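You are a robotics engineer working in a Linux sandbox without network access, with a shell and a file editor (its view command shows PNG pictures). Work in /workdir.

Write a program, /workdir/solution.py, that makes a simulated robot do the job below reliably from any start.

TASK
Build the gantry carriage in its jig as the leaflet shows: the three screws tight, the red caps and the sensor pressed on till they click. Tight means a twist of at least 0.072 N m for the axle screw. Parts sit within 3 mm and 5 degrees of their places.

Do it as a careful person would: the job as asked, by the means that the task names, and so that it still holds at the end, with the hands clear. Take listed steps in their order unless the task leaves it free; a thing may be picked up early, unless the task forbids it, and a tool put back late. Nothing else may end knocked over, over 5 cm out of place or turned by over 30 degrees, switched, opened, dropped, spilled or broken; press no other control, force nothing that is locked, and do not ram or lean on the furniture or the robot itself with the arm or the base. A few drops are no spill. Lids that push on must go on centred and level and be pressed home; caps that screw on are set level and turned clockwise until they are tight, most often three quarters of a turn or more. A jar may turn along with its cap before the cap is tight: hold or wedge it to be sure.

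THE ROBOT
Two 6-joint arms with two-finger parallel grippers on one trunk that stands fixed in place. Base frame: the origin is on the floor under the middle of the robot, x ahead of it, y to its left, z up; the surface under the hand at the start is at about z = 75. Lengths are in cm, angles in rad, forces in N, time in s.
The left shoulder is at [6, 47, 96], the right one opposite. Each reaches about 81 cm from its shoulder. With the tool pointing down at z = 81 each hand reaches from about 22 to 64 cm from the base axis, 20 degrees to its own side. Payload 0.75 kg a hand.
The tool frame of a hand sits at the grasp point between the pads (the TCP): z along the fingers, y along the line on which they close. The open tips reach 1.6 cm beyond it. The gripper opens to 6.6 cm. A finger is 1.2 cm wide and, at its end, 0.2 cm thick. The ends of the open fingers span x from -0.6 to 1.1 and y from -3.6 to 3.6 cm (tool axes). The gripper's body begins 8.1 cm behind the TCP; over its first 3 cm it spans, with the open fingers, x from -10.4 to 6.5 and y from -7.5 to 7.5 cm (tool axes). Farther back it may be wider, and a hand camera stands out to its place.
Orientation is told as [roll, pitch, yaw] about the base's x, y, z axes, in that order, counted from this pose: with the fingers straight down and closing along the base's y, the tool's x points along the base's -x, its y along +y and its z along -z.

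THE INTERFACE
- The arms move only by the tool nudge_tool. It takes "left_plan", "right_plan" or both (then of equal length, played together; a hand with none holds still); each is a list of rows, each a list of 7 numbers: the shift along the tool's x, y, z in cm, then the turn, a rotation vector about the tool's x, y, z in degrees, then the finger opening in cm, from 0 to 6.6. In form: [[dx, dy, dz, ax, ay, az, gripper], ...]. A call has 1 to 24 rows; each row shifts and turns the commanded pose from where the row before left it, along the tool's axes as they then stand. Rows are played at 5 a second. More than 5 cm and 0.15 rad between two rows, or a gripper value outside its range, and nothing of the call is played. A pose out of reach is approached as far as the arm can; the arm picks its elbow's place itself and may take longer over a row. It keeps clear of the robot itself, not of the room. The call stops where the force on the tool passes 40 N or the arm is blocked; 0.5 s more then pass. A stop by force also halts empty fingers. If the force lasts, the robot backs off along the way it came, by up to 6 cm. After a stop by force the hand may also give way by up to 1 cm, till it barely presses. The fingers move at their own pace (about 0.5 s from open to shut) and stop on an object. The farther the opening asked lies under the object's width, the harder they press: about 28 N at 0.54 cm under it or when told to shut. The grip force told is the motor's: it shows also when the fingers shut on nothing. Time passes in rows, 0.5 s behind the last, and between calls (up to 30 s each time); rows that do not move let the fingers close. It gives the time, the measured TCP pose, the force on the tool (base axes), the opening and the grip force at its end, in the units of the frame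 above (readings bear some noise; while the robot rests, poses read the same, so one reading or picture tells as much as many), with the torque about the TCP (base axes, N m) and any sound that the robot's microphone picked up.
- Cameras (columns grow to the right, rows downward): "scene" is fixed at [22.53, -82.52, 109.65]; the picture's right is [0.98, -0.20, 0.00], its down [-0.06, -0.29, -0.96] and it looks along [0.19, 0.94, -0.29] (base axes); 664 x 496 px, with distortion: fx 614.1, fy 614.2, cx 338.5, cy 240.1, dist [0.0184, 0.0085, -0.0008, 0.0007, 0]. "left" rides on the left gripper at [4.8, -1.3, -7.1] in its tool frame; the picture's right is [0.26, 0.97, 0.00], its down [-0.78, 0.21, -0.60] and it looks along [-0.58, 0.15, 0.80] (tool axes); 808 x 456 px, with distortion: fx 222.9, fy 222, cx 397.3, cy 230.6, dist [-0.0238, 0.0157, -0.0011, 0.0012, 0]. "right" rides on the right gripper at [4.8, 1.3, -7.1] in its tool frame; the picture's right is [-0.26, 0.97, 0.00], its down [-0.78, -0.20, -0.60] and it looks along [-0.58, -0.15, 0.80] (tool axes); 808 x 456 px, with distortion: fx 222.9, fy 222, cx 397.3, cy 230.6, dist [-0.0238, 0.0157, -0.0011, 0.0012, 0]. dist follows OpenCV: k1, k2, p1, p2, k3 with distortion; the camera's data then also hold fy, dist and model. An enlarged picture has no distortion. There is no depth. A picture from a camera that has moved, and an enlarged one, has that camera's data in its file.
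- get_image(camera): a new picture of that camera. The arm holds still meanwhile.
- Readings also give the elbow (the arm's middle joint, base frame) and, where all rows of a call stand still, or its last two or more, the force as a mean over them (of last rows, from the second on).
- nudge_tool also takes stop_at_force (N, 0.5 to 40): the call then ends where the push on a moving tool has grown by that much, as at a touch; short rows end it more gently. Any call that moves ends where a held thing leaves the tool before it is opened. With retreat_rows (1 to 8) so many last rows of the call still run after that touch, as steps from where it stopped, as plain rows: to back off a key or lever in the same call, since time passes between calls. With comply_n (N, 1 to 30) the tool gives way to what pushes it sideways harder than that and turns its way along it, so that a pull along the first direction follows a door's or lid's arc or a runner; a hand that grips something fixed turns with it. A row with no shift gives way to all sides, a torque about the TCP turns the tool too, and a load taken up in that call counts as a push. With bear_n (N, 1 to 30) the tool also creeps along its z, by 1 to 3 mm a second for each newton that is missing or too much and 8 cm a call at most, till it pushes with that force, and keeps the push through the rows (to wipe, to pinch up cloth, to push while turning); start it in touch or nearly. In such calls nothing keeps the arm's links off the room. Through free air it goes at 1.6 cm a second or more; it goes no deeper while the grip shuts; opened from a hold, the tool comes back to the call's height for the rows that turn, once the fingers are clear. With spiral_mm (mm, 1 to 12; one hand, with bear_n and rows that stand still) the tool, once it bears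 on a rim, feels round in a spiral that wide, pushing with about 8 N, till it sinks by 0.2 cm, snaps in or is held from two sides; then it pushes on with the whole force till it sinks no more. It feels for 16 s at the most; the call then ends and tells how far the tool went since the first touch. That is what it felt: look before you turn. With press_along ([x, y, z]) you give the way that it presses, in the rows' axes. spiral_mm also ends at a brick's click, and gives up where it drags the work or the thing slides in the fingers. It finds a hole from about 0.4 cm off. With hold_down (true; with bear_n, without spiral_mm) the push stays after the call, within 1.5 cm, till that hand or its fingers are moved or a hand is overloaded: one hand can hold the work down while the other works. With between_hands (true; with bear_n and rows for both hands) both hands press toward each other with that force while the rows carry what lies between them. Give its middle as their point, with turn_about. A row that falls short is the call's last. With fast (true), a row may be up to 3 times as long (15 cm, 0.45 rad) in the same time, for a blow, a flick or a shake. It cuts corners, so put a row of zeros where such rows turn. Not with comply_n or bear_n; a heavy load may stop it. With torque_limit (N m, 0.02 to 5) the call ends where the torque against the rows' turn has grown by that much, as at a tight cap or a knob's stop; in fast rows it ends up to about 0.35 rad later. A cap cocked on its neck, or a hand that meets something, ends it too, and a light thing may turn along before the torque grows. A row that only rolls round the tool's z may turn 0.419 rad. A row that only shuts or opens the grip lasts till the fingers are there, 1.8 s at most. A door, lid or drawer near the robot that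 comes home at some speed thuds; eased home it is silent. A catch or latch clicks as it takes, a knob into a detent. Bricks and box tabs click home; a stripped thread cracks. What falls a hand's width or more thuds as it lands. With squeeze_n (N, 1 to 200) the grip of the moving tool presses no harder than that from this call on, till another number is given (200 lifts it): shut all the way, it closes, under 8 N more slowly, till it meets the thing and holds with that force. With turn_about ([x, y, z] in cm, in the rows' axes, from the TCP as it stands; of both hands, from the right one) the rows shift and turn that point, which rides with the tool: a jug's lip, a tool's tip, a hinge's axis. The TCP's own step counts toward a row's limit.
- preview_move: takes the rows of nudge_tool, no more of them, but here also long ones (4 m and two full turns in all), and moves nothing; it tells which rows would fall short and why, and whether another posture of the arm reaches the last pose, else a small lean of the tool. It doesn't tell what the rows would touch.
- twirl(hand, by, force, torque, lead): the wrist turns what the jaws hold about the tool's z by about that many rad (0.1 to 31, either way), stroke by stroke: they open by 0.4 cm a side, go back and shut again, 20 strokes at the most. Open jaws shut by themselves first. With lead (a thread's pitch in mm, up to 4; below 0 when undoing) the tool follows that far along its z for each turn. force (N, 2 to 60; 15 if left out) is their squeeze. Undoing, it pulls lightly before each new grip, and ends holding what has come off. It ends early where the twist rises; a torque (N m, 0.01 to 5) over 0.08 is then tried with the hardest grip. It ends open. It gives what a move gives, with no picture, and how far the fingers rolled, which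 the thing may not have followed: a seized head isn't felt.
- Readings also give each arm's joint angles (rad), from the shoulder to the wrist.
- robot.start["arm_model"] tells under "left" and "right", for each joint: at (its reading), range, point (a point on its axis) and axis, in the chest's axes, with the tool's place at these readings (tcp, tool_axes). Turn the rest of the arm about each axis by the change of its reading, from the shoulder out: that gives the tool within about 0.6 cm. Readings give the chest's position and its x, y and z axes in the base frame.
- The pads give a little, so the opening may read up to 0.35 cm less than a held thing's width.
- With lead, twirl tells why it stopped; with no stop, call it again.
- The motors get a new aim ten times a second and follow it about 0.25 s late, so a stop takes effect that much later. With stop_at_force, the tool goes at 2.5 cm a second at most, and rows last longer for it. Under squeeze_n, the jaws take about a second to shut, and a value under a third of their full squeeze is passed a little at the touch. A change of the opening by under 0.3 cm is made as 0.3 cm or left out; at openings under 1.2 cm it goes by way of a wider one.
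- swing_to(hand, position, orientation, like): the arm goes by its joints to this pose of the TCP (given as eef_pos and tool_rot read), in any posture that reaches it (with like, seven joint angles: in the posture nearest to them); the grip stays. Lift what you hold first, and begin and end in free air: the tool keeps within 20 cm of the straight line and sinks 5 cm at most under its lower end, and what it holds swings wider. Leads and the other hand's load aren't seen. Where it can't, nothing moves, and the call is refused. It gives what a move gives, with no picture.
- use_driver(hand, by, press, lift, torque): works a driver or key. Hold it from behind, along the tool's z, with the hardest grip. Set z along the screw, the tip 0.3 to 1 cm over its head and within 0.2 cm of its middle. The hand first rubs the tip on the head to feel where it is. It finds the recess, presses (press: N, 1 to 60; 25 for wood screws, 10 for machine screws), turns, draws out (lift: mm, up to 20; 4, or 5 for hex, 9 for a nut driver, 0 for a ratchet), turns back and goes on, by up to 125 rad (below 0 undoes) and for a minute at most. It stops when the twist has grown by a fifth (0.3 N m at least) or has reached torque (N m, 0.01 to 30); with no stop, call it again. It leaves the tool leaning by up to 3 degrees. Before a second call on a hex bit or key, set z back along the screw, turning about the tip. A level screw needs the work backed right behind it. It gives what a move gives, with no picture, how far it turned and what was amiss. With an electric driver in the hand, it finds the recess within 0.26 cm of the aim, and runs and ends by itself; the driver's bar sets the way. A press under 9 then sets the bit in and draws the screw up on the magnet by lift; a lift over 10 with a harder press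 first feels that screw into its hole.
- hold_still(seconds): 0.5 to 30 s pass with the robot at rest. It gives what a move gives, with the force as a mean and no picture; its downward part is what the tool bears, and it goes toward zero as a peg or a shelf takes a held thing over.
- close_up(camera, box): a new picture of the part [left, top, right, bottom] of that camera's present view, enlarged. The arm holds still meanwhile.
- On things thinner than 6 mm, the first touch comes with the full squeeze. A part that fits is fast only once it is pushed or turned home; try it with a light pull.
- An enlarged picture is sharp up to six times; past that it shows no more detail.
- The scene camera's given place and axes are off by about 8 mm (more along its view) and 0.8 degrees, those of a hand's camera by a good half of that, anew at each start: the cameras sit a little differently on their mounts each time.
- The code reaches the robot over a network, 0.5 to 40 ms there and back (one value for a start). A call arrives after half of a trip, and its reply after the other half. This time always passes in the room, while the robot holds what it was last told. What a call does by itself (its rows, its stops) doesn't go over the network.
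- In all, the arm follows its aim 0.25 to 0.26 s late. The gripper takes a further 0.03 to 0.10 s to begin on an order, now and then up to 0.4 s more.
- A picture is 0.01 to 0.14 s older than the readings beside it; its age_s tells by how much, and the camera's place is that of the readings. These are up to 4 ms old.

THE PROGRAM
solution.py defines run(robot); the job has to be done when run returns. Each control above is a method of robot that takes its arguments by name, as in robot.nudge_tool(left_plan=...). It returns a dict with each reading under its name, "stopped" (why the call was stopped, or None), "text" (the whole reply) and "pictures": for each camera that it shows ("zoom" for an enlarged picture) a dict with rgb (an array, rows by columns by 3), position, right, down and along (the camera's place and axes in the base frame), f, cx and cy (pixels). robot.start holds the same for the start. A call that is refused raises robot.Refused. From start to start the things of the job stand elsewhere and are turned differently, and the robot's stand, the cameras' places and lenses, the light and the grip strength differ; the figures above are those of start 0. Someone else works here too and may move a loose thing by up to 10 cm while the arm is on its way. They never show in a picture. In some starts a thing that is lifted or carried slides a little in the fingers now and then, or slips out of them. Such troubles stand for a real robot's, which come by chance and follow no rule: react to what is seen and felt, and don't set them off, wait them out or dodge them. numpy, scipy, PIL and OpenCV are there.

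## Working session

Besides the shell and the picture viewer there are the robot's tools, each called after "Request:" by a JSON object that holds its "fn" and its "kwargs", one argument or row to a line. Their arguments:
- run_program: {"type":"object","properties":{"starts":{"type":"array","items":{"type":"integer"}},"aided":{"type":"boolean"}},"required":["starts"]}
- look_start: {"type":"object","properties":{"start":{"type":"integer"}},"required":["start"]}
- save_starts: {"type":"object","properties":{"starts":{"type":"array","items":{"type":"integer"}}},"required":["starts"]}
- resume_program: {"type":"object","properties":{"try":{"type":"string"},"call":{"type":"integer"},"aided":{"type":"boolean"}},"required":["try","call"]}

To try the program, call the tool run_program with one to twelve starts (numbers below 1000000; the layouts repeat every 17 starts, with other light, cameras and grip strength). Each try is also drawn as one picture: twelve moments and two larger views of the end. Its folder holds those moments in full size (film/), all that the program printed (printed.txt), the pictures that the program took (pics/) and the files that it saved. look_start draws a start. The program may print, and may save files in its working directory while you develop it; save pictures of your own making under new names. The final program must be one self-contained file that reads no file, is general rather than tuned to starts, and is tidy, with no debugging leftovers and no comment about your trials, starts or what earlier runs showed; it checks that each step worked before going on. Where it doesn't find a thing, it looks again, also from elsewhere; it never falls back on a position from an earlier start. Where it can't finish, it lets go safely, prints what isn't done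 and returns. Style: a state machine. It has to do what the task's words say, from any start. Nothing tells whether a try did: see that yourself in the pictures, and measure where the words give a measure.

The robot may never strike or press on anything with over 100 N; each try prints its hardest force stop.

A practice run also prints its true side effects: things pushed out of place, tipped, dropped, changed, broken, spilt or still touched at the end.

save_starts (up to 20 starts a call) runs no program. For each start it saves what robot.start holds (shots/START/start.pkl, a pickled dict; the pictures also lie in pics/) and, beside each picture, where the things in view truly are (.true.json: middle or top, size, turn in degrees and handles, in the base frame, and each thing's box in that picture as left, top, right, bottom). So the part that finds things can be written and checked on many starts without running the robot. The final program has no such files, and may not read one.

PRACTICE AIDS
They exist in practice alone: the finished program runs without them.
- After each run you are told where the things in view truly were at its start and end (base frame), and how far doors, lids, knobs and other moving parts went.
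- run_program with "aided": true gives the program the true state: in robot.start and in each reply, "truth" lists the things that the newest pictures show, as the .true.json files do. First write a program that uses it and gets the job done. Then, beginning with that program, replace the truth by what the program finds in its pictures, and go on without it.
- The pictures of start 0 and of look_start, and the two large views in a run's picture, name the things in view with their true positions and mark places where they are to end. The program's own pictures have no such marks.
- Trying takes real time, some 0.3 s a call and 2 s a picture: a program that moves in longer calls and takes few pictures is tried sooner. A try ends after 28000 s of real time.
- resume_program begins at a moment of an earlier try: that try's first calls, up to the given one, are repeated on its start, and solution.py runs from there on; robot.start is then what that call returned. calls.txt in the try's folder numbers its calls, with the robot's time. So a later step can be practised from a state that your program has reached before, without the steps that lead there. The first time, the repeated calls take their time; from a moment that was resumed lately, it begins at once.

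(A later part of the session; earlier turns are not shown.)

```bash
cd /workdir/dev; cat src/85* src/90*
```

```text
# ---------------------------------------------------------------------------------------- leaflet

@dataclass
class Step:
    """A part to be put on the jig or on the plate, or a screw that is to be turned in there."""
    name: str
    kind: Kind
    place: np.ndarray
    lead_in: float = 0.0  # how far above its place the part engages
    on_plate: bool = False
    gap: float = None  # how far from its seat a screw is to be left; 0 for tight


def leaflet():
    posts = list(zip(('rear left', 'rear right', 'front'), POSTS))
    pins = list(zip(('left', 'right'), PINS))
    spacers = (ROUND_SPACER, ROUND_SPACER, HEX_SPACER)
    for layer, kinds, z in (('lower ', spacers, 1.4), ('', (WHEEL,) * 3, 2.4), ('upper ', spacers, 3.5)):
        for (name, post), kind in zip(posts, kinds):
            yield Step(f'{layer}{kind.name} on the {name} post', kind, shift([*post, z]) @ turn(2, deg(30)), POST_TOP - z)
    yield Step(PLATE.name, PLATE, shift(POST_TOP * UP))
    # The screws are only started at first, so that the plate can still settle on the next.
    for name, post in posts:
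        yield Step(f'{SCREW.name} in the {name} post', SCREW, shift([*post, 0]), PLATE_TOP, True)
        yield Step(f'starting the {name} screw', SCREW, shift([*post, 0]), PLATE_TOP, True, gap=0.35)
    for name, post in posts[::-1]:
        yield Step(f'tightening the {name} screw', SCREW, shift([*post, 0]), PLATE_TOP, True, gap=0.0)
    for name, pin in pins:
        yield Step(f'{IDLER.name} on the {name} pin', IDLER, shift([*pin, PIN_FOOT]), PIN_TOP - PIN_FOOT, True)
    yield Step(SENSOR.name, SENSOR, shift([*STUD, PLATE_TOP]), STUD_TOP - PLATE_TOP, True)
    for name, pin in pins:
        yield Step(f'{CAP.name} on the {name} pin', CAP, shift([*pin, 2.2]), PIN_TOP - 2.2, True)


# ---------------------------------------------------------------------------------- state machine

class State(Enum):
    PREPARE = auto()
    NEXT_STEP = auto()
    SEARCH = auto()
    PLAN = auto()
    APPROACH = auto()
    PICK = auto()
    SET_DOWN = auto()
    FIT = auto()
    PRESS = auto()
    INSPECT = auto()
    LAY_PLATE = auto()
    INSPECT_PLATE = auto()
    SHIFT_PLATE = auto()
    TAKE_STANCE = auto()
    RUN_DOWN = auto()
    TIGHTEN = auto()
    STEP_DONE = auto()
    RECOVER = auto()
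    FINISH = auto()
    DONE = auto()


class Assembly:
    """Each state has a method of its name, which does its work, checks it and returns the next state."""
    # How often a state may be entered for one step of the leaflet before the job is given up.
    PATIENCE = {State.PREPARE: 3, State.SEARCH: 4, State.PLAN: 25, State.PRESS: 5, State.SHIFT_PLATE: 5,
                State.RUN_DOWN: 12, State.RECOVER: 12}

    def __init__(self, robot):
        self.robot = robot
        self.hands = [Hand(robot, 'left'), Hand(robot, 'right')]
        self.steps = list(leaflet())
        self.state, self.visits = State.PREPARE, Counter()
        self.step, self.hand = self.steps[0], self.hands[0]
        self.bench = self.move = self.part = self.wrench = self.plate = None
        self.in_hand = None  # the held part's pose in the tool frame
        self.gap = None  # how far the present screw is from its seat

    def advance(self):
        self.visits[self.state] += 1
        if self.visits[self.state] > self.PATIENCE.get(self.state, np.inf):
            self.state = State.FINISH
        try:
            self.state = getattr(self, self.state.name.lower())()
        except (Trouble, self.robot.Refused) as trouble:
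            print(f'{self.step.name}: {trouble}')
            self.state = State.DONE if self.state is State.FINISH else State.RECOVER

    # .................................................................................... moving

    @property
    def support(self):
        """The shape and pose of what the present step's part goes onto."""
        if self.step.on_plate:
            return PLATE_SHAPE, next(part.pose for part in self.bench.parts if part.kind is PLATE and part.fitted)
        return JIG, self.bench.jig

    def travel(self, hand, posture):
        """Takes a hand to a posture, with the other one out of its way."""
        for other in self.hands:
            if other is not hand and abs(other.posture - parked(other)).max() > 0.1:
                self.go(other, parked(other))
        self.go(hand, posture)

    def go(self, hand, posture):
        held = self.part if self.in_hand is not None and hand is self.hand else None
        surface = gripper_cloud(hand, max(hand.grip, hand.opening))
        if held:
            points = held.kind.shape.points
            surface = np.vstack([surface, cloud(apply(self.in_hand, points[::1 + len(points) // 60]), 0.3, 0.3)])
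        relief = Relief(self.bench, held)
        if not np.isfinite(posture).all() or relief.room(hand, posture[None], surface) < -0.3:
            raise Trouble(f'the {hand.name} hand cannot get there')
        way, stride = relief.route(hand, posture, surface)
        print('      way', origin(hand.arm.pose(way)).round().tolist(), stride)  # DEV
        hand.follow(way, stride=stride)
        hand.rest()

    def holds_part(self):
        return self.in_hand is not None and -0.45 < self.hand.opening - self.move.grasp.width < 0.3

    def grip_part(self, pose):
        """Shuts the fingers on the part, which lies at this pose."""
        hand, grasp = self.hand, self.move.grasp
        hand.set_fingers(0.0)
        print('    gripped', hand.opening, 10 * hand.miss(pose @ grasp.pose, TIP)[3:])  # DEV
        if not -0.45 < hand.opening - grasp.width < 0.15:
            raise Trouble(f'the {self.part.kind.name} was not gripped')
        in_hand = invert(hand.pose) @ pose
        self.in_hand = shift([0, -apply(in_hand, apply(grasp.pose, TIP))[1], 0]) @ in_hand

    def let_go(self):
        self.part.pose = self.hand.pose @ self.in_hand
        self.hand.set_fingers(self.move.grasp.width + GAP)
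        self.in_hand = None

    # ................................................................................... looking

    def sight(self, picture, shape, pose):
        """Where the jig or the plate, which is thought to be at this pose, shows in a picture."""
        if self.in_hand is not None:
            self.part.pose = self.hand.pose @ self.in_hand
        options = dict(sigma=spread(0.5, 0.6), screens=self.bench.screens(picture, shape), reach=6)
        match = picture.match(shape, pose, slide=12, **options)
        if match.score < 0.8:
            guesses = [match.pose, *shift(np.vstack([circle(0.35, 0, corners=6), circle(0.7, 0, corners=8)])) @ pose]
            match = picture.best_match(shape, guesses, **options)
        print('    support %.2f' % match.score, 10 * origin(invert(pose) @ match.pose), np.degrees(to_twist(invert(pose) @ match.pose)[:3]))  # DEV
        if match.score < 0.6:
            raise Trouble('the carriage cannot be made out')
        return match.pose

    def sight_support(self):
        return self.sight(self.hand.look(), *self.support)

    def pictures_past_plate(self, tool):
        """Pictures from either side of a tool pose, from which the plate hides the jig."""
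        for side in (-11, 11):
            for reach in (1, 0.7):
                try:
                    self.travel(self.hand, self.hand.arm.solve(tool @ shift([0, reach * side, 0])))
                except Trouble:
                    continue
                yield self.hand.look()
                break

    def sight_part(self):
        """Looks closely at the part to be picked; tells whether it lies as the move assumes."""
        part, kind = self.part, self.part.kind
        picture = self.hand.zoom(part.middle + lathe([(kind.radius + 0.8, z) for z in (-0.8, 0.8)]))
        match = self.bench.locate(picture, kind, [part.pose], 1.0, part)
        print('    located %.2f' % match.score, 10 * (origin(match.pose) - origin(part.pose)))  # DEV
        if len(kind.tips) > 1 and match.score < 0.9:
            place = np.r_[apply(match.pose, kind.middle)[:2], self.bench.level]
            other = self.bench.locate(picture, kind, kind.guesses(place, 0), 0.5, part)
            if other.score > match.score + 0.04 and angle_between(other.pose[:3, 2], part.pose[:3, 2]) > deg(20):
                print('    lies otherwise %.2f %.2f' % (other.score, match.score))  # DEV
                part.pose = other.pose
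                return False
        if match.score < kind.least_score - 0.07:
            self.bench.parts.remove(part)
            self.bench.scan(self.hand)
            return False
        self.move.source, part.pose = match.pose @ invert(part.pose) @ self.move.source, match.pose
        return True

    def sight_held(self, fresh=False):
        """Measures how the part sits between the fingers. An earlier measure stands unless the part has slid."""
        hand, kind = self.hand, self.part.kind
        if not self.holds_part():
            raise Trouble(f'the {kind.name} has slipped out of the fingers')
        picture = hand.zoom(apply(hand.pose @ self.in_hand, kind.middle + 1.6 * (kind.shape.points - kind.middle)))
        pivot, scale = picture.tool @ shift(apply(self.in_hand @ self.move.grasp.pose, TIP)), picture.focal[0] / 10
        options = dict(screens=picture.screens(0.08), pivot=pivot, reach=int(0.07 * scale) + 3)
        crosswise = np.cross(self.in_hand[:3, 2], [0, 1, 0])
        sways, offsets = ((0, -10, 10), (0, -0.1, 0.1)) if kind is SCREW else ((0,), (0,))
        guesses = [pivot @ from_twist(np.r_[deg(sway * crosswise + [0, pitch, 0]), offset, 0, 0]) @ invert(pivot)
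                   @ picture.tool @ self.in_hand for pitch in (0, -10, 10) for sway in sways for offset in offsets]
        play = 6 if kind is SCREW else 1
        match = max((picture.best_match(kind.close_shape, guesses[::every], spread((play, 6, play), (0.2, 0.04, 0.08)),
                                        slide=int(slide * scale), **options) for slide, every in ((0, 1), (0.35, len(offsets)))),
                    key=lambda match: match.score)
        print('    held %.2f' % match.score, 10 * (origin(invert(picture.tool) @ match.pose) - origin(self.in_hand)), np.degrees(to_twist(invert(picture.tool) @ match.pose @ invert(self.in_hand))[:3]))  # DEV
        if not fresh:
            unmoved = picture.match(kind.close_shape, guesses[0], spread(0.1, 0.005), **options)
            print('    unmoved %.2f' % unmoved.score)  # DEV
            if unmoved.score > max(match.score - 0.12, 0.45):
                return
        if match.score < 0.5:
            raise Trouble(f'the {kind.name} does not sit between the fingers')
        self.in_hand = invert(picture.tool) @ match.pose

    def sight_head(self):
        """How far the screw has still to go down, or None if it does not show."""
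        start = self.plate @ self.step.place
        picture = self.hand.zoom(apply(start, lathe([(1.0, 0.3), (1.0, 1.8)])))
        match = picture.best_match(SCREW_SHAPE, lifted(start, -np.linspace(0, SCREW_TRAVEL, 4)), spread(1, (0.08, 0.08, 0.2)),
                                   screens=picture.screens() + [(PLATE_SHAPE, self.plate, 0)], reach=8, slide=10)
        print('    head %.2f' % match.score, origin(invert(start) @ match.pose))  # DEV
        return SCREW_TRAVEL + origin(invert(start) @ match.pose)[2] if match.score > 0.6 else None

    # .................................................................................... states

    def prepare(self):
        self.bench = None
        bench = Bench(calibrate(self.hands).jig)
        survey(self.hands, bench)
        self.bench = bench
        print('parts', [len(self.bench.loose(kind)) for kind in KINDS])  # DEV
        return State.NEXT_STEP

    def next_step(self):
        if not self.steps:
            return State.FINISH
        self.step, self.move = self.steps[0], None
        return State.PLAN if self.step.gap is None else State.TAKE_STANCE

    def search(self):
        """Surveys the bench again, each time from other places."""
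        for hand in self.hands:
            self.go(hand, parked(hand))
        count = self.visits[State.SEARCH]
        if count == 3:
            self.bench.parts = [part for part in self.bench.parts if part.fitted]
        survey(self.hands, self.bench, 4 * np.array([np.cos(2.4 * count), np.sin(2.4 * count)]))
        return State.PLAN

    def plan(self):
        seat = self.support[1] @ self.step.place
        for relays in (False, True):
            moves = [plan_move(self.hands, Relief(self.bench, part), part, seat, self.step.lead_in, relays)
                     for part in self.bench.loose(self.step.kind)]
            self.move = min(moves, key=lambda move: move.cost, default=None)
            if moves and self.move.cost < (np.inf if relays else RELAY_COST + 2):
                self.hand, self.part = self.move.hand, self.move.part
                print('    move', self.hand.name, self.move.final, '%.1f' % self.move.cost, origin(self.move.source), origin(self.move.target), 'tilts', [round(np.degrees(angle_between((p @ self.move.grasp.pose)[:3, 2], -UP))) for p in (self.move.source, self.move.target)])  # DEV
                return State.APPROACH
        print('    no move for', [part.middle for part in self.bench.loose(self.step.kind)])  # DEV
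        self.move = None
        return State.SEARCH

    def approach(self):
        hand, move = self.hand, self.move
        hand.grip = move.grasp.width + GAP
        self.travel(hand, hand.arm.solve(lifted(move.source @ move.grasp.pose, HOVER)))
        planned = self.part.pose
        self.bench.scan(hand)
        move.source = self.part.pose @ invert(planned) @ move.source
        return State.PICK if self.part in self.bench.parts and self.sight_part() else State.PLAN

    def pick(self):
        hand, move = self.hand, self.move
        hand.settle(lifted(move.source @ move.grasp.pose, 1.3), across=0.2, height=0.3)
        if self.part.kind is SCREW:
            hand.rest()
            if not self.sight_part():
                return State.PLAN
        tool = move.source @ move.grasp.pose
        hand.step_towards(lifted(tool, 0.5))
        if self.part.kind is SCREW:
            # It lies so low that the fingertips have to graze the mat.
            spare = apply(tool, fingers(0, 0.3).points)[:, 2].min() - apply(move.source, SCREW_SHAPE.points)[:, 2].min()
            hand.settle(lifted(tool, 0.3 - spare), across=0.12, height=0.25, tries=3)
            tool = lifted(tool, -spare)
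            hand.step_towards(lifted(tool, -0.15), push=0)
        hand.settle(tool, across=0.15 if self.part.kind is SCREW else 0.1, height=0.1, tries=4, push=0)
        self.grip_part(move.source)
        hand.rise(HOVER)
        hand.rest()
        self.sight_held(fresh=True)
        return State.SET_DOWN if not move.final else State.LAY_PLATE if self.part.kind is PLATE else State.FIT

    def set_down(self):
        hand, tool = self.hand, self.move.target @ invert(self.in_hand)
        self.travel(hand, hand.arm.solve(lifted(tool, HOVER)))
        with suppress(Trouble):
            self.sight_held()
        tool = self.move.target @ invert(self.in_hand)
        for rise in (1.5, 0.6, 0.2, -0.1):
            hand.step_towards(lifted(tool, rise), push=0)
        self.let_go()
        hand.rise(HOVER)
        return State.PLAN

    def feel_in(self, tool):
        """Lowers the held part onto its post or into its hole until the tool is at this pose; tells whether it went."""
        hand, point, lead_in = self.hand, origin(self.in_hand), self.step.lead_in
        hand.settle(lifted(tool, lead_in + 0.25), point, across=0.12, height=0.12, tries=3)
        for depth in (0.45, 1.0):
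            if depth < lead_in and hand.wobble_towards(lifted(tool, lead_in - depth), point, 0.1) > depth / 2:
                return False
        if self.part.kind.clicks:
            hand.wobble_towards(tool, point, 0.05)
            return True
        return any(hand.wobble_towards(lifted(tool, -0.2), point, radius) < 0.45 for radius in (0.05, 0.12, 0.2))

    def fit(self):
        hand, kind, lead_in = self.hand, self.part.kind, self.step.lead_in
        place = invert(self.support[1]) @ self.move.target
        self.travel(hand, hand.arm.solve(lifted(self.move.target @ invert(self.in_hand), lead_in + 1.5)))
        hand.clicks = 0
        for attempt in range(12):
            self.sight_held()
            aside = 0.05 * np.sqrt(max(attempt - 2, 0)) * np.array([np.cos(2.4 * attempt), np.sin(2.4 * attempt), 0])
            tool = shift(aside) @ self.sight_support() @ place @ invert(self.in_hand)
            if self.feel_in(tool):
                print('    attempts', attempt + 1, 'stays above', -10 * hand.miss(tool, origin(self.in_hand))[5])  # DEV
                self.let_go()
                self.part.pose, self.part.fitted = self.move.target, True
                hand.rise(lead_in + 1.5)
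                return State.PRESS if kind.clicks else State.INSPECT
            hand.rise(hand.miss(tool, origin(self.in_hand))[5] + lead_in + 0.8)
            hand.rest()
        raise Trouble(f'the {kind.name} does not go on')

    def press(self):
        """Presses the part home from above, harder and harder until it clicks."""
        kind = self.part.kind
        heard = self.hand.clicks
        hand, opening, grasp = pressing_grasp(self.hands, Relief(self.bench, self.part), kind, self.part.pose)
        self.hand, hand.grip, hand.clicks = hand, opening, heard
        place = invert(self.support[1]) @ self.part.pose @ grasp
        self.travel(hand, hand.arm.solve(lifted(self.part.pose @ grasp, self.step.lead_in + 1.5)))
        tool = self.sight_support() @ place
        hand.settle(lifted(tool, self.step.lead_in + 0.2), across=0.08, height=0.15)
        hand.step_towards(lifted(tool, self.step.lead_in / 2), push=0)
        hand.step_towards(tool, push=2)
        with suppress(Trouble):
            for push in (10, 16, 21, 25, 28, 31) if kind.clicks else (4, 8):
                heard = hand.clicks
                hand.bear(-push * UP, rows=3)
                print('    push', hand.name, push, 10 * hand.miss(tool, TIP)[3:], hand.force, hand.clicks)  # DEV
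                if heard:
                    break
        hand.anchor()
        hand.rise(self.step.lead_in + 1.5)
        hand.grip = 3.5
        return State.INSPECT

    def inspect(self):
        """Sees that the part sits in its place."""
        hand, kind = self.hand, self.part.kind
        hand.rest()
        if kind is SCREW:
            return State.STEP_DONE
        seat = self.sight_support() @ self.step.place
        picture = hand.zoom(apply(seat, kind.middle + 1.5 * (kind.shape.points - kind.middle)))
        match = picture.best_match(kind.shape, lifted(seat, np.array([0, 0.5])), spread((1, 1, 5), (0.1, 0.1, 0.5)),
                                   screens=picture.screens(), reach=14)
        print('    inspected %.2f' % match.score, 10 * origin(invert(seat) @ match.pose), np.degrees(to_twist(invert(seat) @ match.pose)[:3]), hand.clicks)  # DEV
        if kind.clicks and hand.clicks:
            return State.STEP_DONE
        if match.score < 0.4:
            self.bench.parts.remove(self.part)
            raise Trouble(f'the {kind.name} is not in its place')
        return State.PRESS if kind.clicks or origin(invert(seat) @ match.pose)[2] > 0.4 else State.STEP_DONE

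    def lower_plate(self, jig):
        hand, point = self.hand, origin(self.in_hand)
        tool = jig @ self.step.place @ invert(self.in_hand)
        hand.settle(lifted(tool, 0.25), point, across=0.05, height=0.15, tries=6)
        hand.step_towards(lifted(tool, -0.05), point, push=1)
        hand.settle(tool, point, across=0.04, height=0.2, tries=4, push=1)
        print('    laid', 10 * hand.miss(tool, point)[3:], np.degrees(hand.miss(tool, point)[:3]))  # DEV
        self.let_go()
        self.part.pose, self.part.fitted = self.move.target, True
        hand.rise(HOVER)
        return State.INSPECT_PLATE

    def lay_plate(self):
        hand, jig = self.hand, self.bench.jig
        hover = lifted(self.move.target @ invert(self.in_hand), 1.5)
        sightings = [to_twist(invert(jig) @ self.sight(picture, JIG, jig)) for picture in self.pictures_past_plate(hover)]
        self.travel(hand, hand.arm.solve(hover))
        self.sight_held()
        return self.lower_plate(jig @ from_twist(np.mean(sightings or [np.zeros(6)], 0)))

    def inspect_plate(self):
        """Sees that the holes of the plate lie over the posts."""
        place, offsets = self.step.place, []
        for picture in self.pictures_past_plate(lifted(self.move.target @ self.move.grasp.pose, HOVER)):
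            seat = self.sight(picture, JIG, self.bench.jig) @ place
            match = picture.match(PLATE_SHAPE, seat, spread((0.1, 0.1, 3), (0.4, 0.4, 0.03)), picture.screens(), slide=10, reach=6)
            print('    plate %.2f' % match.score, 10 * origin(invert(seat) @ match.pose), np.degrees(to_twist(invert(seat) @ match.pose)[:3]))  # DEV
            if match.score > 0.6:
                offsets.append(to_twist(invert(seat) @ match.pose) * [0, 0, 1, 1, 1, 0])
        if not offsets:
            raise Trouble('the plate cannot be seen on the posts')
        offset, holes = from_twist(np.mean(offsets, 0)), np.c_[POSTS, np.zeros(3)]
        self.part.pose = self.bench.jig @ place @ offset
        worst = norm(apply(offset, holes) - holes, axis=1).max()
        print('    worst hole %.2f' % worst)  # DEV
        return State.SHIFT_PLATE if worst > 0.09 + 0.025 * self.visits[State.SHIFT_PLATE] else State.STEP_DONE

    def shift_plate(self):
        """Takes the plate once more and moves it by what it is off."""
        hand, grasp = self.hand, self.move.grasp.pose
        self.travel(hand, hand.arm.solve(lifted(self.part.pose @ grasp, HOVER)))
        plate = self.sight(hand.look(), PLATE_SHAPE, self.part.pose)
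        jig = plate @ invert(self.part.pose) @ self.bench.jig
        hand.settle(lifted(plate @ grasp, 1.0), across=0.15, height=0.3, tries=3)
        hand.settle(plate @ grasp, across=0.05, height=0.15, push=0)
        self.grip_part(plate)
        self.part.fitted = False
        hand.rise(0.5)
        hand.rest()
        self.sight_held(fresh=True)
        return self.lower_plate(jig)

    def take_stance(self):
        hole = origin(self.step.place) + PLATE_TOP * UP
        self.part = min((part for part in self.bench.parts if part.fitted and part.kind is SCREW),
                        key=lambda part: norm(part.middle - apply(self.support[1], hole)))
        self.wrench = Wrench(self.hands, Relief(self.bench, self.part), apply(self.support[1], hole))
        hand = self.hand = self.wrench.hand
        print('    stance', hand.name, len(self.wrench.attitudes), np.degrees(angle_between(self.wrench.attitudes[0, :3, 2], -UP)))  # DEV
        hand.grip = 2.6
        for share in (0.5, 0.25, 0.75):
            self.travel(hand, hand.arm.solve(self.wrench.overlook(3.0, share)))
            self.plate = self.sight_support()
            self.gap = self.sight_head()
            if self.gap is not None:
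                self.wrench.hole = apply(self.plate, hole)
                hand.grip = Wrench.OPENING
                hand.settle(self.wrench.overlook(1.3, share), Wrench.AXIS, across=0.15, height=0.2, tries=3)
                return State.RUN_DOWN
        self.bench.parts.remove(self.part)
        self.steps.insert(0, replace(self.step, name=f'{self.step.name}, which is to be put in again', gap=None))
        raise Trouble('the screw is not in its hole')

    def run_down(self):
        """Turns the screw in as far as the step asks, and sees that it sinks."""
        idle, lowest = 0.0, self.gap
        while idle < 4:
            angle, seated = self.wrench.pinch_stroke(max(self.gap, 0))
            self.gap -= THREAD_PITCH * angle / 2 / np.pi
            seen = self.sight_head()
            self.gap = self.gap if seen is None else (self.gap + seen) / 2
            if self.step.gap > 0 and self.gap < self.step.gap + 0.03:
                return State.STEP_DONE
            if seated or (self.gap < 0.08 and idle > 1):
                return State.TIGHTEN
            idle += max(angle / 2 / np.pi, 0.4)
            if self.gap < lowest - THREAD_PITCH / 2:
                idle, lowest = 0.0, self.gap
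        raise Trouble('the screw does not go in')

    def tighten(self):
        """Gives the screw its last twist, until two strokes have found it tight."""
        tight = 0
        for _ in range(6):
            twist = self.wrench.bearing_stroke()
            if twist is None:
                continue
            if twist < TIGHT / 2 and not tight:
                return State.RUN_DOWN
            tight += twist > 1.15 * TIGHT
            if tight == 2:
                return State.STEP_DONE
        raise Trouble('the screw does not get tight')

    def step_done(self):
        if self.step.gap is not None:
            self.hand.rise(2.0)
        self.steps.pop(0)
        self.visits.clear()
        return State.NEXT_STEP

    def recover(self):
        """Frees the hand after trouble, so that the step can be taken up again."""
        hand, move = self.hand, self.move
        if self.bench is None:
            return State.PREPARE
        if move:
            move.part.failed_grasps.append(move.source @ move.grasp.pose)
        if self.holds_part():
            hand.rise(1.0)
            move.target, move.final = move.source, False
            return State.SET_DOWN
        if self.in_hand is not None:
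            self.bench.parts.remove(self.part)
            self.in_hand = None
        hand.set_fingers(min(max(hand.grip, hand.opening + GAP), Hand.OPEN))
        hand.anchor()
        hand.rise(HOVER)
        hand.rest()
        self.bench.scan(hand)
        if move and move.part.fitted and move.part in self.bench.parts:
            return State.INSPECT_PLATE if move.part.kind is PLATE else State.INSPECT
        return State.NEXT_STEP

    def finish(self):
        """Lets go of what is still held, as low as it can be lowered, and takes the hands away."""
        hand = self.hand
        if self.in_hand is not None:
            with suppress(Trouble):
                self.travel(hand, hand.arm.solve(lifted(self.move.source @ invert(self.in_hand), 1.0)))
            with suppress(Trouble):
                hand.lower_to_touch(origin(hand.pose @ self.in_hand)[2] - self.bench.level)
            self.let_go()
        if hand.opening < 1.2:
            hand.set_fingers(1.6)
        for hand in self.hands if self.bench else ():
            hand.rise(HOVER)
            self.go(hand, parked(hand))
        return State.DONE


def run(robot):
    assembly = Assembly(robot)
    while assembly.state is not State.DONE:
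        assembly.advance()
    print('Not done: ' + '; '.join(step.name for step in assembly.steps) if assembly.steps else 'The carriage is built.')
```

```bash
cd /workdir/dev; cat src/40* src/50* src/60*
```

```text
# ------------------------------------------------------------------------------------------ hands

class Friction:
    """Learns where each joint comes to rest beside its aim: a drift, a sag and a dead band that grows with load."""
    SCATTER = 1e-3 * np.array([2.5, 3, 4.5, 3, 4, 4])

    def __init__(self):
        self.state = 1e-3 * np.array([np.zeros(6), [0, 2.4, 2.5, 5, 6, 0], [4.5, 1, 3.5, 2, 3, 5],
                                      [0, 1.7, 1.7, 0, 0, 0]]).T
        self.variance = np.tile(1e-6 * np.diag([6, 0.4, 3, 0.15]), (6, 1, 1))

    @staticmethod
    def causes(load, direction):
        return np.c_[np.ones(6), load, -direction, -direction * abs(load)]

    def offset(self, load, direction):
        return (self.state * self.causes(load, direction)).sum(1)

    def learn(self, load, direction, miss, travel):
        self.variance[:, 0, 0] += 2e-7 + 1e-5 * min(travel, 1)
        for j, causes in enumerate(self.causes(load, direction)):
            if direction[j]:
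                gain = self.variance[j] @ causes / (causes @ self.variance[j] @ causes + self.SCATTER[j] ** 2)
                self.state[j] += gain * np.clip(miss[j], -0.008, 0.008)
                self.variance[j] -= np.outer(gain, causes @ self.variance[j])


class Hand:
    """One arm with its gripper and camera. Its poses are true ones: the readings, corrected by a calibration."""
    OPEN = 6.6
    COMPLIANCE = 1 / np.array([80, 205, 270, 60, 70, 30])  # rad per N m
    # Joint offsets, sag of the joints per N m of load, and the twist of the camera on its mount.
    CALIBRATION_SPREAD = np.r_[np.full(6, deg(2.0)), [1e-5, 2e-3, 2e-3, 4e-3, 4e-3, 1e-5], spread(0.5, 0.4)]

    def __init__(self, robot, name):
        self.robot, self.name = robot, name
        self.side = 1 if name == 'left' else -1
        self.arm = Linkage(self.side)
        self.calibration = np.zeros(18)
        self.friction = Friction()
        self.lens = robot.start['pictures'][name]
        self.nominal_mount = from_twist(np.r_[Rotation.from_matrix(
            [[0.2557 * self.side, -0.7755, -0.5772], [0.9667, 0.2051 * self.side, 0.1527 * self.side],
             [0.0, -0.5971, 0.8022]]).as_rotvec(), 4.8, -1.28 * self.side, -7.15])
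        self.grip, self.aim, self.clicks = self.OPEN, None, 0
        self.read(robot.start)

    def read(self, reply):
        pose = shift(reply[self.name + '_eef_pos'])
        pose[:3, :3] = Rotation.from_euler('xyz', reply[self.name + '_tool_rot']).as_matrix()
        self.joints = self.arm.solve(pose @ pointing(0))
        self.opening = reply[self.name + '_width']
        self.force = np.array(reply.get(self.name + '_mean force', reply[self.name + '_contact_force']))
        self.twist = -np.dot(reply[self.name + '_ft_torque'], (pose @ pointing(0))[:3, 2])
        self.clicks += 'click' in reply['text'].lower()
        self.reply = reply

    def correction(self, joints, calibration=None):
        calibration = self.calibration if calibration is None else calibration
        return calibration[:6] + calibration[6:12] * self.arm.load(joints)

    def true_pose(self, joints):
        return self.arm.pose(joints + self.correction(joints))

    def mount(self, calibration=None):
        return self.nominal_mount @ from_twist((self.calibration if calibration is None else calibration)[12:])

    @property
    def posture(self):
        return self.joints + self.correction(self.joints)

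    @property
    def pose(self):
        return self.arm.pose(self.posture)

    def anchor(self, rise=0.0):
        """Gives the arm an absolute aim at its present place, so that later rows start from a known pose."""
        aim = self.arm.raised(self.resting_aim(), rise)
        pose = self.arm.pose(aim)
        angles = Rotation.from_matrix((pose @ pointing(0))[:3, :3]).as_euler('xyz')
        self.read(self.robot.swing_to(hand=self.name, position=origin(pose).tolist(), orientation=angles.tolist(),
                                      like=np.insert(aim, 2, 0).tolist()))
        self.aim = aim

    def play(self, aims, stride=4.0, **options):
        """Sends the arm through these joint aims."""
        passed = [self.aim]
        for aim in aims:
            steps = self.arm.steps(np.linspace(passed[-1], aim, 21))
            count = 1 + int(20 * max(norm(steps[:, :3], axis=1).max() / 0.14, norm(steps[:, 3:], axis=1).max() / stride))
            passed += list(np.linspace(passed[-1], aim, count + 1)[1:])
        rows = [[*step[3:].tolist(), *np.degrees(step[:3]).tolist(), float(self.grip)]
                for step in self.arm.steps(np.array(passed))]
        for first in range(0, len(rows), 24):
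            self.read(self.robot.nudge_tool(**{self.name + '_plan': rows[first:first + 24]}, **options))
            if self.reply['stopped'] or 'out of reach' in self.reply['text']:
                reason, self.aim = self.reply['stopped'] or 'it fell short', self.joints
                self.anchor(0.5)
                raise Trouble(f'the {self.name} arm was stopped: {reason}')
        self.aim = passed[-1]

    def follow(self, postures, push=None, stride=3.5):
        """Goes through true postures, leading each joint by its friction. In touch, give the downward push."""
        aims, first, last, direction = [], self.joints, self.joints, np.zeros(6)
        for posture in postures:
            joints = posture - self.correction(posture - self.correction(posture))
            moves = abs(joints - last) > 2e-4
            direction = np.where(moves, np.sign(joints - last), direction)
            load = self.arm.load(joints)
            pushing = -(push or 0) * self.arm.jacobian(joints, origin(self.arm.pose(joints)))[5] / 100
            lead = self.COMPLIANCE * pushing - self.friction.offset(load, direction)
            if not aims and abs(joints - last).max() > 0.03:
                aims.append(last + lead)
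            aims.append(joints + lead)
            last = np.where(moves, joints, last)
        self.play(aims, stride)
        if push is None:
            self.friction.learn(load, direction, self.joints - joints, norm(joints - first))

    def miss(self, goal, point):
        """The turn and the shift, in base axes, that take a point of the tool to where the goal pose has it."""
        pose = self.pose
        return np.r_[to_twist(goal @ invert(pose))[:3], apply(goal, point) - apply(pose, point)]

    def posture_near(self, goal, point):
        """A posture close to a nearby goal that leaves the sticky big joints alone where the wrist can do."""
        posture, tolerance = self.posture, spread(1.0, (0.04, 0.04, 0.1))
        slopes = self.arm.jacobian(posture, apply(self.pose, point)) / tolerance[:, None]
        wanted = self.miss(goal, point) / tolerance
        options = []
        for big in itertools.product((False, True), repeat=3):
            used = np.array(big + (True,) * 3)
            change = np.zeros(6)
            change[used] = np.linalg.lstsq(slopes[:, used], wanted, rcond=None)[0]
            options.append((((slopes @ change - wanted) ** 2).sum() + np.dot(big, (0.3, 0.6, 0.4)), posture + change))
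        return min(options, key=lambda option: option[0])[1]

    def step_towards(self, goal, point=TIP, push=None):
        self.follow([self.posture_near(goal, point)], push)
        print('      step', 10 * self.miss(goal, point)[3:], np.degrees(self.miss(goal, point)[:3]), push, self.force)  # DEV

    def wobble_towards(self, goal, point, radius, rows=12):
        """Goes to a nearby goal with the wrist circling, which lets a part find its way. Tells how far short it stays."""
        postures = np.linspace(self.posture, self.posture_near(goal, point), rows + 1)[1:]
        phases = np.arange(rows - 1) * 2 * np.pi / 5
        postures[:-1, 3:5] += np.c_[np.cos(phases) / np.sin(self.joints[4]), np.sin(phases)] * radius / self.arm.HAND
        self.follow(postures, push=0)
        print('      wobble', 10 * self.miss(goal, point)[3:], np.degrees(self.miss(goal, point)[:3]), self.force)  # DEV
        return -self.miss(goal, point)[5]

    def settle(self, goal, point=TIP, across=0.04, height=0.1, tries=6, push=None):
        """Brings a point of the tool to where the goal pose has it, within these tolerances if it can."""
        for _ in range(tries):
            if (abs(self.miss(goal, point)) < spread(1.2, (across, across, height))).all():
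                return
            self.step_towards(goal, point, push)

    def rise(self, height):
        self.follow([self.arm.raised(self.posture, part) for part in np.linspace(0, height, 5)[1:]], push=0)

    def lower_to_touch(self, most):
        self.play([self.arm.raised(self.aim, -most)], stop_at_force=12)

    def resting_aim(self):
        """The middle of each joint's dead band, where it does not creep."""
        return self.joints - self.friction.offset(self.arm.load(self.joints), np.zeros(6))

    def rest(self):
        self.play([self.resting_aim()])

    def bear(self, force, rows=1):
        """Pushes with the fingertips from where they are, building the force up over so many rows."""
        torque = force @ self.arm.jacobian(self.joints, apply(self.arm.pose(self.joints), TIP))[3:] / 100
        direction = np.where(abs(torque) > 0.013 * norm(force) + 0.08, np.sign(torque), 0)
        aim = self.joints + self.COMPLIANCE * torque - self.friction.offset(self.arm.load(self.joints), direction)
        self.play(np.linspace(self.aim, aim, rows + 1)[1:])

    def spin(self, angle, step=0.41, **options):
        """Rolls the tool about its own axis. Returns what stopped it, if anything did."""
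        count = 1 + int(abs(angle) / step)
        rows = count * [[0, 0, 0, 0, 0, np.degrees(angle) / count, self.grip]]
        self.read(self.robot.nudge_tool(**{self.name + '_plan': rows}, **options))
        stopped = self.reply['stopped']
        self.aim = self.joints if stopped else self.aim + np.eye(6)[5] * self.arm.sign * angle
        return stopped or ''

    def set_fingers(self, opening, **options):
        self.grip = opening
        self.play([self.aim], **options)

    def look(self):
        return Picture(self, self.robot.get_image(camera=self.name)['pictures'][self.name])

    def zoom(self, points):
        """An enlarged picture that holds these points."""
        wide = Picture(self, self.lens)
        pixels = np.clip(wide.pixels(np.reshape(points, (-1, 3))), 0, wide.size)
        half = wide.size * np.clip((np.ptp(pixels, axis=0) / wide.size).max() / 2, 1 / 12, 1 / 2)
        middle = np.clip((pixels.min(0) + pixels.max(0)) / 2, half, wide.size - half)
        box = np.r_[middle - half, middle + half].round().astype(int).tolist()
        return Picture(self, self.robot.close_up(camera=self.name, box=box)['pictures']['zoom'])


# ------------------------------------------------------------------------------------ calibration

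def spot_jig(picture, level):
    """The jig's match in a picture that shows the whole of its purple plate, or None."""
    red, green, blue = np.moveaxis(picture.rgb + 4, 2, 0)
    purple = cv2.morphologyEx(((blue > 1.35 * green) & (red > 1.1 * green)).astype(np.uint8), cv2.MORPH_CLOSE, np.ones((5, 5)))
    for outline in sorted(cv2.findContours(purple, cv2.RETR_EXTERNAL, cv2.CHAIN_APPROX_NONE)[0], key=len)[::-1][:6]:
        centre, size, angle = cv2.minAreaRect(picture.on_level(outline[:, 0], level + BASE_TOP)[:, :2].astype(np.float32))
        if abs(np.sort(size) - (11, 13)).max() < 2:
            guesses = shift([*centre, level]) @ turn(2, deg(angle + np.arange(4) * 90))
            match = picture.best_match(JIG, guesses, spread(4, 1.5), screens=picture.screens(), reach=10)
            if match.score > 0.7:
                return match
    return None


class Calibration:
    """Finds the joint offsets, the sag and the camera mounts that make all sightings of the jig agree."""
    READING_NOISE = spread(0.1, 0.05)

    def __init__(self, hands):
        self.hands, self.sightings = hands, []
        self.jig = self.first_jig = None

    def add(self, picture, match, of_jig=True):
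        """Notes a match of the jig, or else of the hand's own fingers."""
        covariance = match.covariance + np.diag((self.READING_NOISE * (1 if of_jig else 0.3)) ** 2)
        self.sightings.append((picture.hand, picture.joints, picture.hand.arm.load(picture.joints), of_jig,
                               invert(match.pose) @ picture.camera, invert(np.linalg.cholesky(covariance))))
        if of_jig and self.jig is None:
            self.jig = self.first_jig = shift([*origin(match.pose)[:2], BENCH_TOP]) @ turn(2, heading(match.pose[:3, 0]))

    def count(self, hand, of_jig):
        return sum(sighting[0] is hand and sighting[3] == of_jig for sighting in self.sightings)

    def solve(self):
        groups = [[np.array(column) for column in zip(*(s[1:] for s in self.sightings if s[0] is hand))]
                  for hand in self.hands]
        scale = np.r_[Hand.CALIBRATION_SPREAD, Hand.CALIBRATION_SPREAD, spread((0.05, 0.05, 10), (10, 10, 0.15))]

        def misfits(unknowns):
            *calibrations, move = np.split(unknowns * scale, [18, 36])
            result = [unknowns]
            for hand, calibration, group in zip(self.hands, calibrations, groups):
                if group:
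                    joints, loads, of_jig, cameras, weights = group
                    tools = hand.arm.pose(joints + calibration[:6] + calibration[6:12] * loads)
                    things = np.where(of_jig[:, None, None], self.first_jig @ from_twist(move), tools)
                    errors = to_twist(cameras @ invert(tools @ hand.mount(calibration)) @ things)
                    result.append((weights @ errors[..., None]).ravel())
            return np.concatenate(result)

        start = np.r_[self.hands[0].calibration, self.hands[1].calibration, np.zeros(6)] / scale
        fit = least_squares(misfits, start, loss='soft_l1', f_scale=2.5)
        self.hands[0].calibration, self.hands[1].calibration, move = np.split(fit.x * scale, [18, 36])
        self.jig = self.first_jig @ shift(move[3:]) @ turn(2, move[2])
        return fit.fun[len(scale):]


# ------------------------------------------------------------------------------------------ bench

class Carving:
    """Finds what else stands on the bench. A cell is free if the mat shows through it, or two unlike backgrounds do."""
    CORNER, COUNT = np.array([18.0, -62.0]), (66, 124, 23)
    MAT, PALE, WOOD, OTHER = 1, 2, 4, 8

    def __init__(self, level):
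        self.cells = np.moveaxis(np.indices(self.COUNT), 0, -1) + np.r_[self.CORNER + 0.5, level + 0.3]
        self.shown = np.zeros(self.COUNT, np.uint8)
        self.views = np.zeros(self.COUNT, int)

    def add(self, picture, known):
        """Notes what shows through each cell, leaving out the mask of the known things."""
        red, blue = np.moveaxis(picture.tint, 2, 0)
        telling = ~known & ~picture.silhouette(picture.screens(), 20)
        bright = telling & (picture.rgb[..., 1] > 95)
        state = (self.OTHER * telling).astype(np.uint8)
        for code, mask, size in ((self.PALE, bright & (np.hypot(red, blue) < 0.15), 5),
                                 (self.WOOD, bright & (abs(red - 0.25) < 0.17) & (abs(blue + 0.45) < 0.2), 5),
                                 (self.MAT, picture.strangeness < 1, 3)):
            state[cv2.erode(mask.astype(np.uint8), np.ones((size, size))) > 0] = code
        undecided = self.shown & self.MAT == 0
        pixels = picture.pixels(self.cells[undecided])
        ahead = apply(invert(picture.camera), self.cells[undecided])[:, 2] > 3
        columns, rows = np.clip(pixels.round(), 0, picture.size - 1).astype(int).T
        seen = state[rows, columns] * (picture.contains(pixels) & ahead)
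        self.shown[undecided] |= seen
        self.views[undecided] += seen > 0

    def heights(self, things):
        """How high it may be on each square of the bench, apart from the places of these known things."""
        explained = np.zeros(self.COUNT[:2], bool)
        for shape, pose in things:
            planes = ConvexHull(apply(pose, shape.points)[:, :2]).equations
            explained |= (self.cells[:, :, 0, :2] @ planes[:, :2].T + planes[:, 2]).max(2) < 1.3
        bare = self.shown[:, :, 0] & self.MAT > 0
        outline = cv2.convexHull(np.argwhere(bare)[:, ::-1].astype(np.int32))
        on_mat = cv2.erode(cv2.fillConvexPoly(np.zeros(bare.shape, np.uint8), outline, 1), np.ones((3, 3)))
        standing = np.maximum.accumulate(on_mat > 0, 0) & ~bare & ~explained & (self.views[:, :, 0] >= 2)
        unlike = self.shown & (self.PALE | self.WOOD) == self.PALE | self.WOOD
        solid = (self.shown & self.MAT == 0) & ~unlike & (self.views >= 2)
        heights = np.full(bare.shape, 2.0)
        for layer in range(2, self.COUNT[2]):
            heights[solid[:, :, layer] & (layer - heights < np.where(heights > 5, 7, 2))] = layer + 1
        standing = ndimage.binary_opening(standing, np.ones((2, 2)))
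        rows = np.indices(bare.shape)[0]
        behind_front = rows - np.maximum.accumulate(rows * ~standing, 0)
        wooden = ndimage.binary_dilation(standing & (self.shown[:, :, 0] & self.WOOD > 0), iterations=2)
        return standing * np.where(wooden, heights, np.minimum(heights, 1.5 + 1.5 * behind_front))  # the leaflet leans back


class Bench:
    """What is known of the bench: the jig and its fittings, the parts and the room that other things take up."""

    def __init__(self, jig):
        self.jig, self.level = jig, origin(jig)[2]
        self.fittings = {shape: jig @ place for shape, place in JIG_FITTINGS}
        self.parts = []
        self.carving = Carving(self.level)
        self.jig_slide = np.eye(4)  # how the last scan saw the jig displaced

    def loose(self, kind=None):
        return [part for part in self.parts if not part.fitted and kind in (None, part.kind)]

    def things(self, without=None, jig_slide=np.eye(4)):
        return [(JIG, jig_slide @ self.jig), *self.fittings.items()] + [
            (part.kind.shape, jig_slide @ part.pose if part.fitted else part.pose)
            for part in self.parts if part is not without]

    def screens(self, picture, without=None):
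        """The things that may hide the edges of another."""
        return picture.screens() + [(shape, pose, 0.03) for shape, pose in self.things() if shape is not without]

    @staticmethod
    def in_plain_view(eye, point):
        return norm(eye - point) < 46 and angle_between(eye - point, UP) < deg(52)

    def follow(self, picture):
        """Puts the known things where this picture shows them, and forgets those that are gone."""
        eye = origin(picture.camera)
        self.jig_slide = shift(picture.slide_onto(JIG, self.jig, 1.0)[0])
        for shape, place in JIG_FITTINGS:
            if shape in self.fittings:
                slide, inside, _ = picture.slide_onto(shape, self.jig @ place, 1.2)
                self.fittings[shape] = shift(slide) @ self.jig @ place
                if inside > 0.6:
                    del self.fittings[shape]
        covered = picture.own_fingers | picture.silhouette([(JIG, self.jig_slide @ self.jig), *self.fittings.items()])
        for part in self.loose():
            rim = picture.pixels(part.middle + circle(0.7 * part.kind.radius + 0.3, 0, corners=12))
            if (self.in_plain_view(eye, part.middle) and picture.contains(rim).all()
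                    and not picture.sample(covered, rim[None]).any()):
                slide, inside, around = picture.slide_onto(part.kind.shape, part.pose, 1.2)
                if inside > 0.96:
                    self.parts.remove(part)
                elif around > 0.45:
                    part.pose = shift(slide) @ part.pose

    def scan(self, hand):
        """Takes a picture with an empty hand, follows the known things and identifies the new ones."""
        picture = hand.look()
        self.follow(picture)
        known = picture.silhouette(self.things(jig_slide=self.jig_slide), 2)
        for outline, colour in picture.blobs(self.level + 0.5, known):
            centre, size, angle = cv2.minAreaRect(outline[:, :2].astype(np.float32))
            place = np.r_[centre, self.level]
            taken = any(norm((part.middle - place)[:2]) < part.kind.radius + 0.2 for part in self.loose())
            kinds = [kind for kind in KINDS if colour in (kind.colour, 'grey') and min(size) > kind.radius - 1
                     and 0.5 * kind.radius < max(size) < 2.6 * kind.radius + 2]
            if kinds and not taken and self.in_plain_view(origin(picture.camera), place):
                self.identify(hand, kinds, place, deg(angle))
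        self.carving.add(picture, picture.silhouette(self.things(jig_slide=self.jig_slide), 4))

    def identify(self, hand, kinds, place, yaw):
        """Tries these kinds of part on an enlarged picture of a place. One that fits must lie free on the mat."""
        picture = hand.zoom(place + lathe([(max(kind.radius for kind in kinds) + 1, z) for z in (0, 2)]))
        unknown = ~picture.silhouette(self.things(jig_slide=self.jig_slide) + picture.screens())
        for kind in kinds:
            guesses = kind.guesses(place, yaw)
            if picture.colour_name(unknown & picture.silhouette([(kind.shape, guess) for guess in guesses])) != kind.colour:
                continue
            match = self.locate(picture, kind, guesses, 1.0)
            found = Part(kind, match.pose)
            around = picture.slide_onto(kind.shape, match.pose, 0)[2]
            print('    identify %s %.2f %.2f' % (kind.name, match.score, around), found.middle)  # DEV
            if match.score > kind.least_score and around > 0.35:
                self.parts = [part for part in self.parts if part.fitted or norm(part.middle - found.middle) > 0.9]
                self.parts.append(found)
                return

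    def locate(self, picture, kind, guesses, doubt, part=None):
        """The best match of a part that lies on the bench, within so many cm of one of the guesses."""
        others = [(shape, pose, 0.1) for shape, pose in self.things(part, self.jig_slide)
                  if not (kind is SCREW and shape is SCREW_SHAPE)]
        if kind is SCREW:
            return self.locate_screw(picture, guesses, others)
        if kind is SENSOR:
            slides = [picture.slide_onto(kind.shape, guess, doubt, glossy=True) for guess in guesses]
            best = np.argmax([around - 2 * inside for _, inside, around in slides])
            pivot = shift(apply(guesses[best], kind.middle))
            guesses = shift(slides[best][0]) @ pivot @ turn(2, deg([0, -7, 7])) @ invert(pivot) @ guesses[best]
            doubt = 0.15
        pivot = shift(apply(guesses[0], kind.middle))
        pixels = picture.focal[0] / norm(origin(pivot) - origin(picture.camera))
        sigma = spread((0.1, 0.1, 0.1 if kind.folds == ROUND else 15), (doubt, doubt, 0.15))
        screens = picture.screens() + [other for other in others if other[0] in self.fittings]
        return picture.best_match(kind.shape, guesses, sigma, screens=screens, pivot=pivot,
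                                  reach=int(np.clip(0.1 * kind.radius * pixels, 4, 20)), slide=int(doubt * pixels))

    @staticmethod
    def locate_screw(picture, guesses, others):
        """Finds a screw by its shading. From close by, its edges then tell how far away it is."""
        match = picture.match_screw(guesses, picture.screens() + others)
        sight = apply(match.pose, SCREW.middle) - origin(picture.camera)
        if norm(sight) < 18:
            exact = picture.best_match(SCREW_SHAPE, shift(np.outer((0, -0.03, 0.03), sight)) @ match.pose,
                                       spread((0.1, 0.1, 5), (0.4, 0.4, 0.25)), screens=picture.screens(0.08),
                                       pivot=shift(apply(match.pose, SCREW.middle)), reach=8)
            print('    edges %.2f' % exact.score, 10 * (origin(exact.pose) - origin(match.pose)))  # DEV
            if exact.score > 0.6:
                return Match(exact.pose, max(match.score, exact.score))
        return match
```

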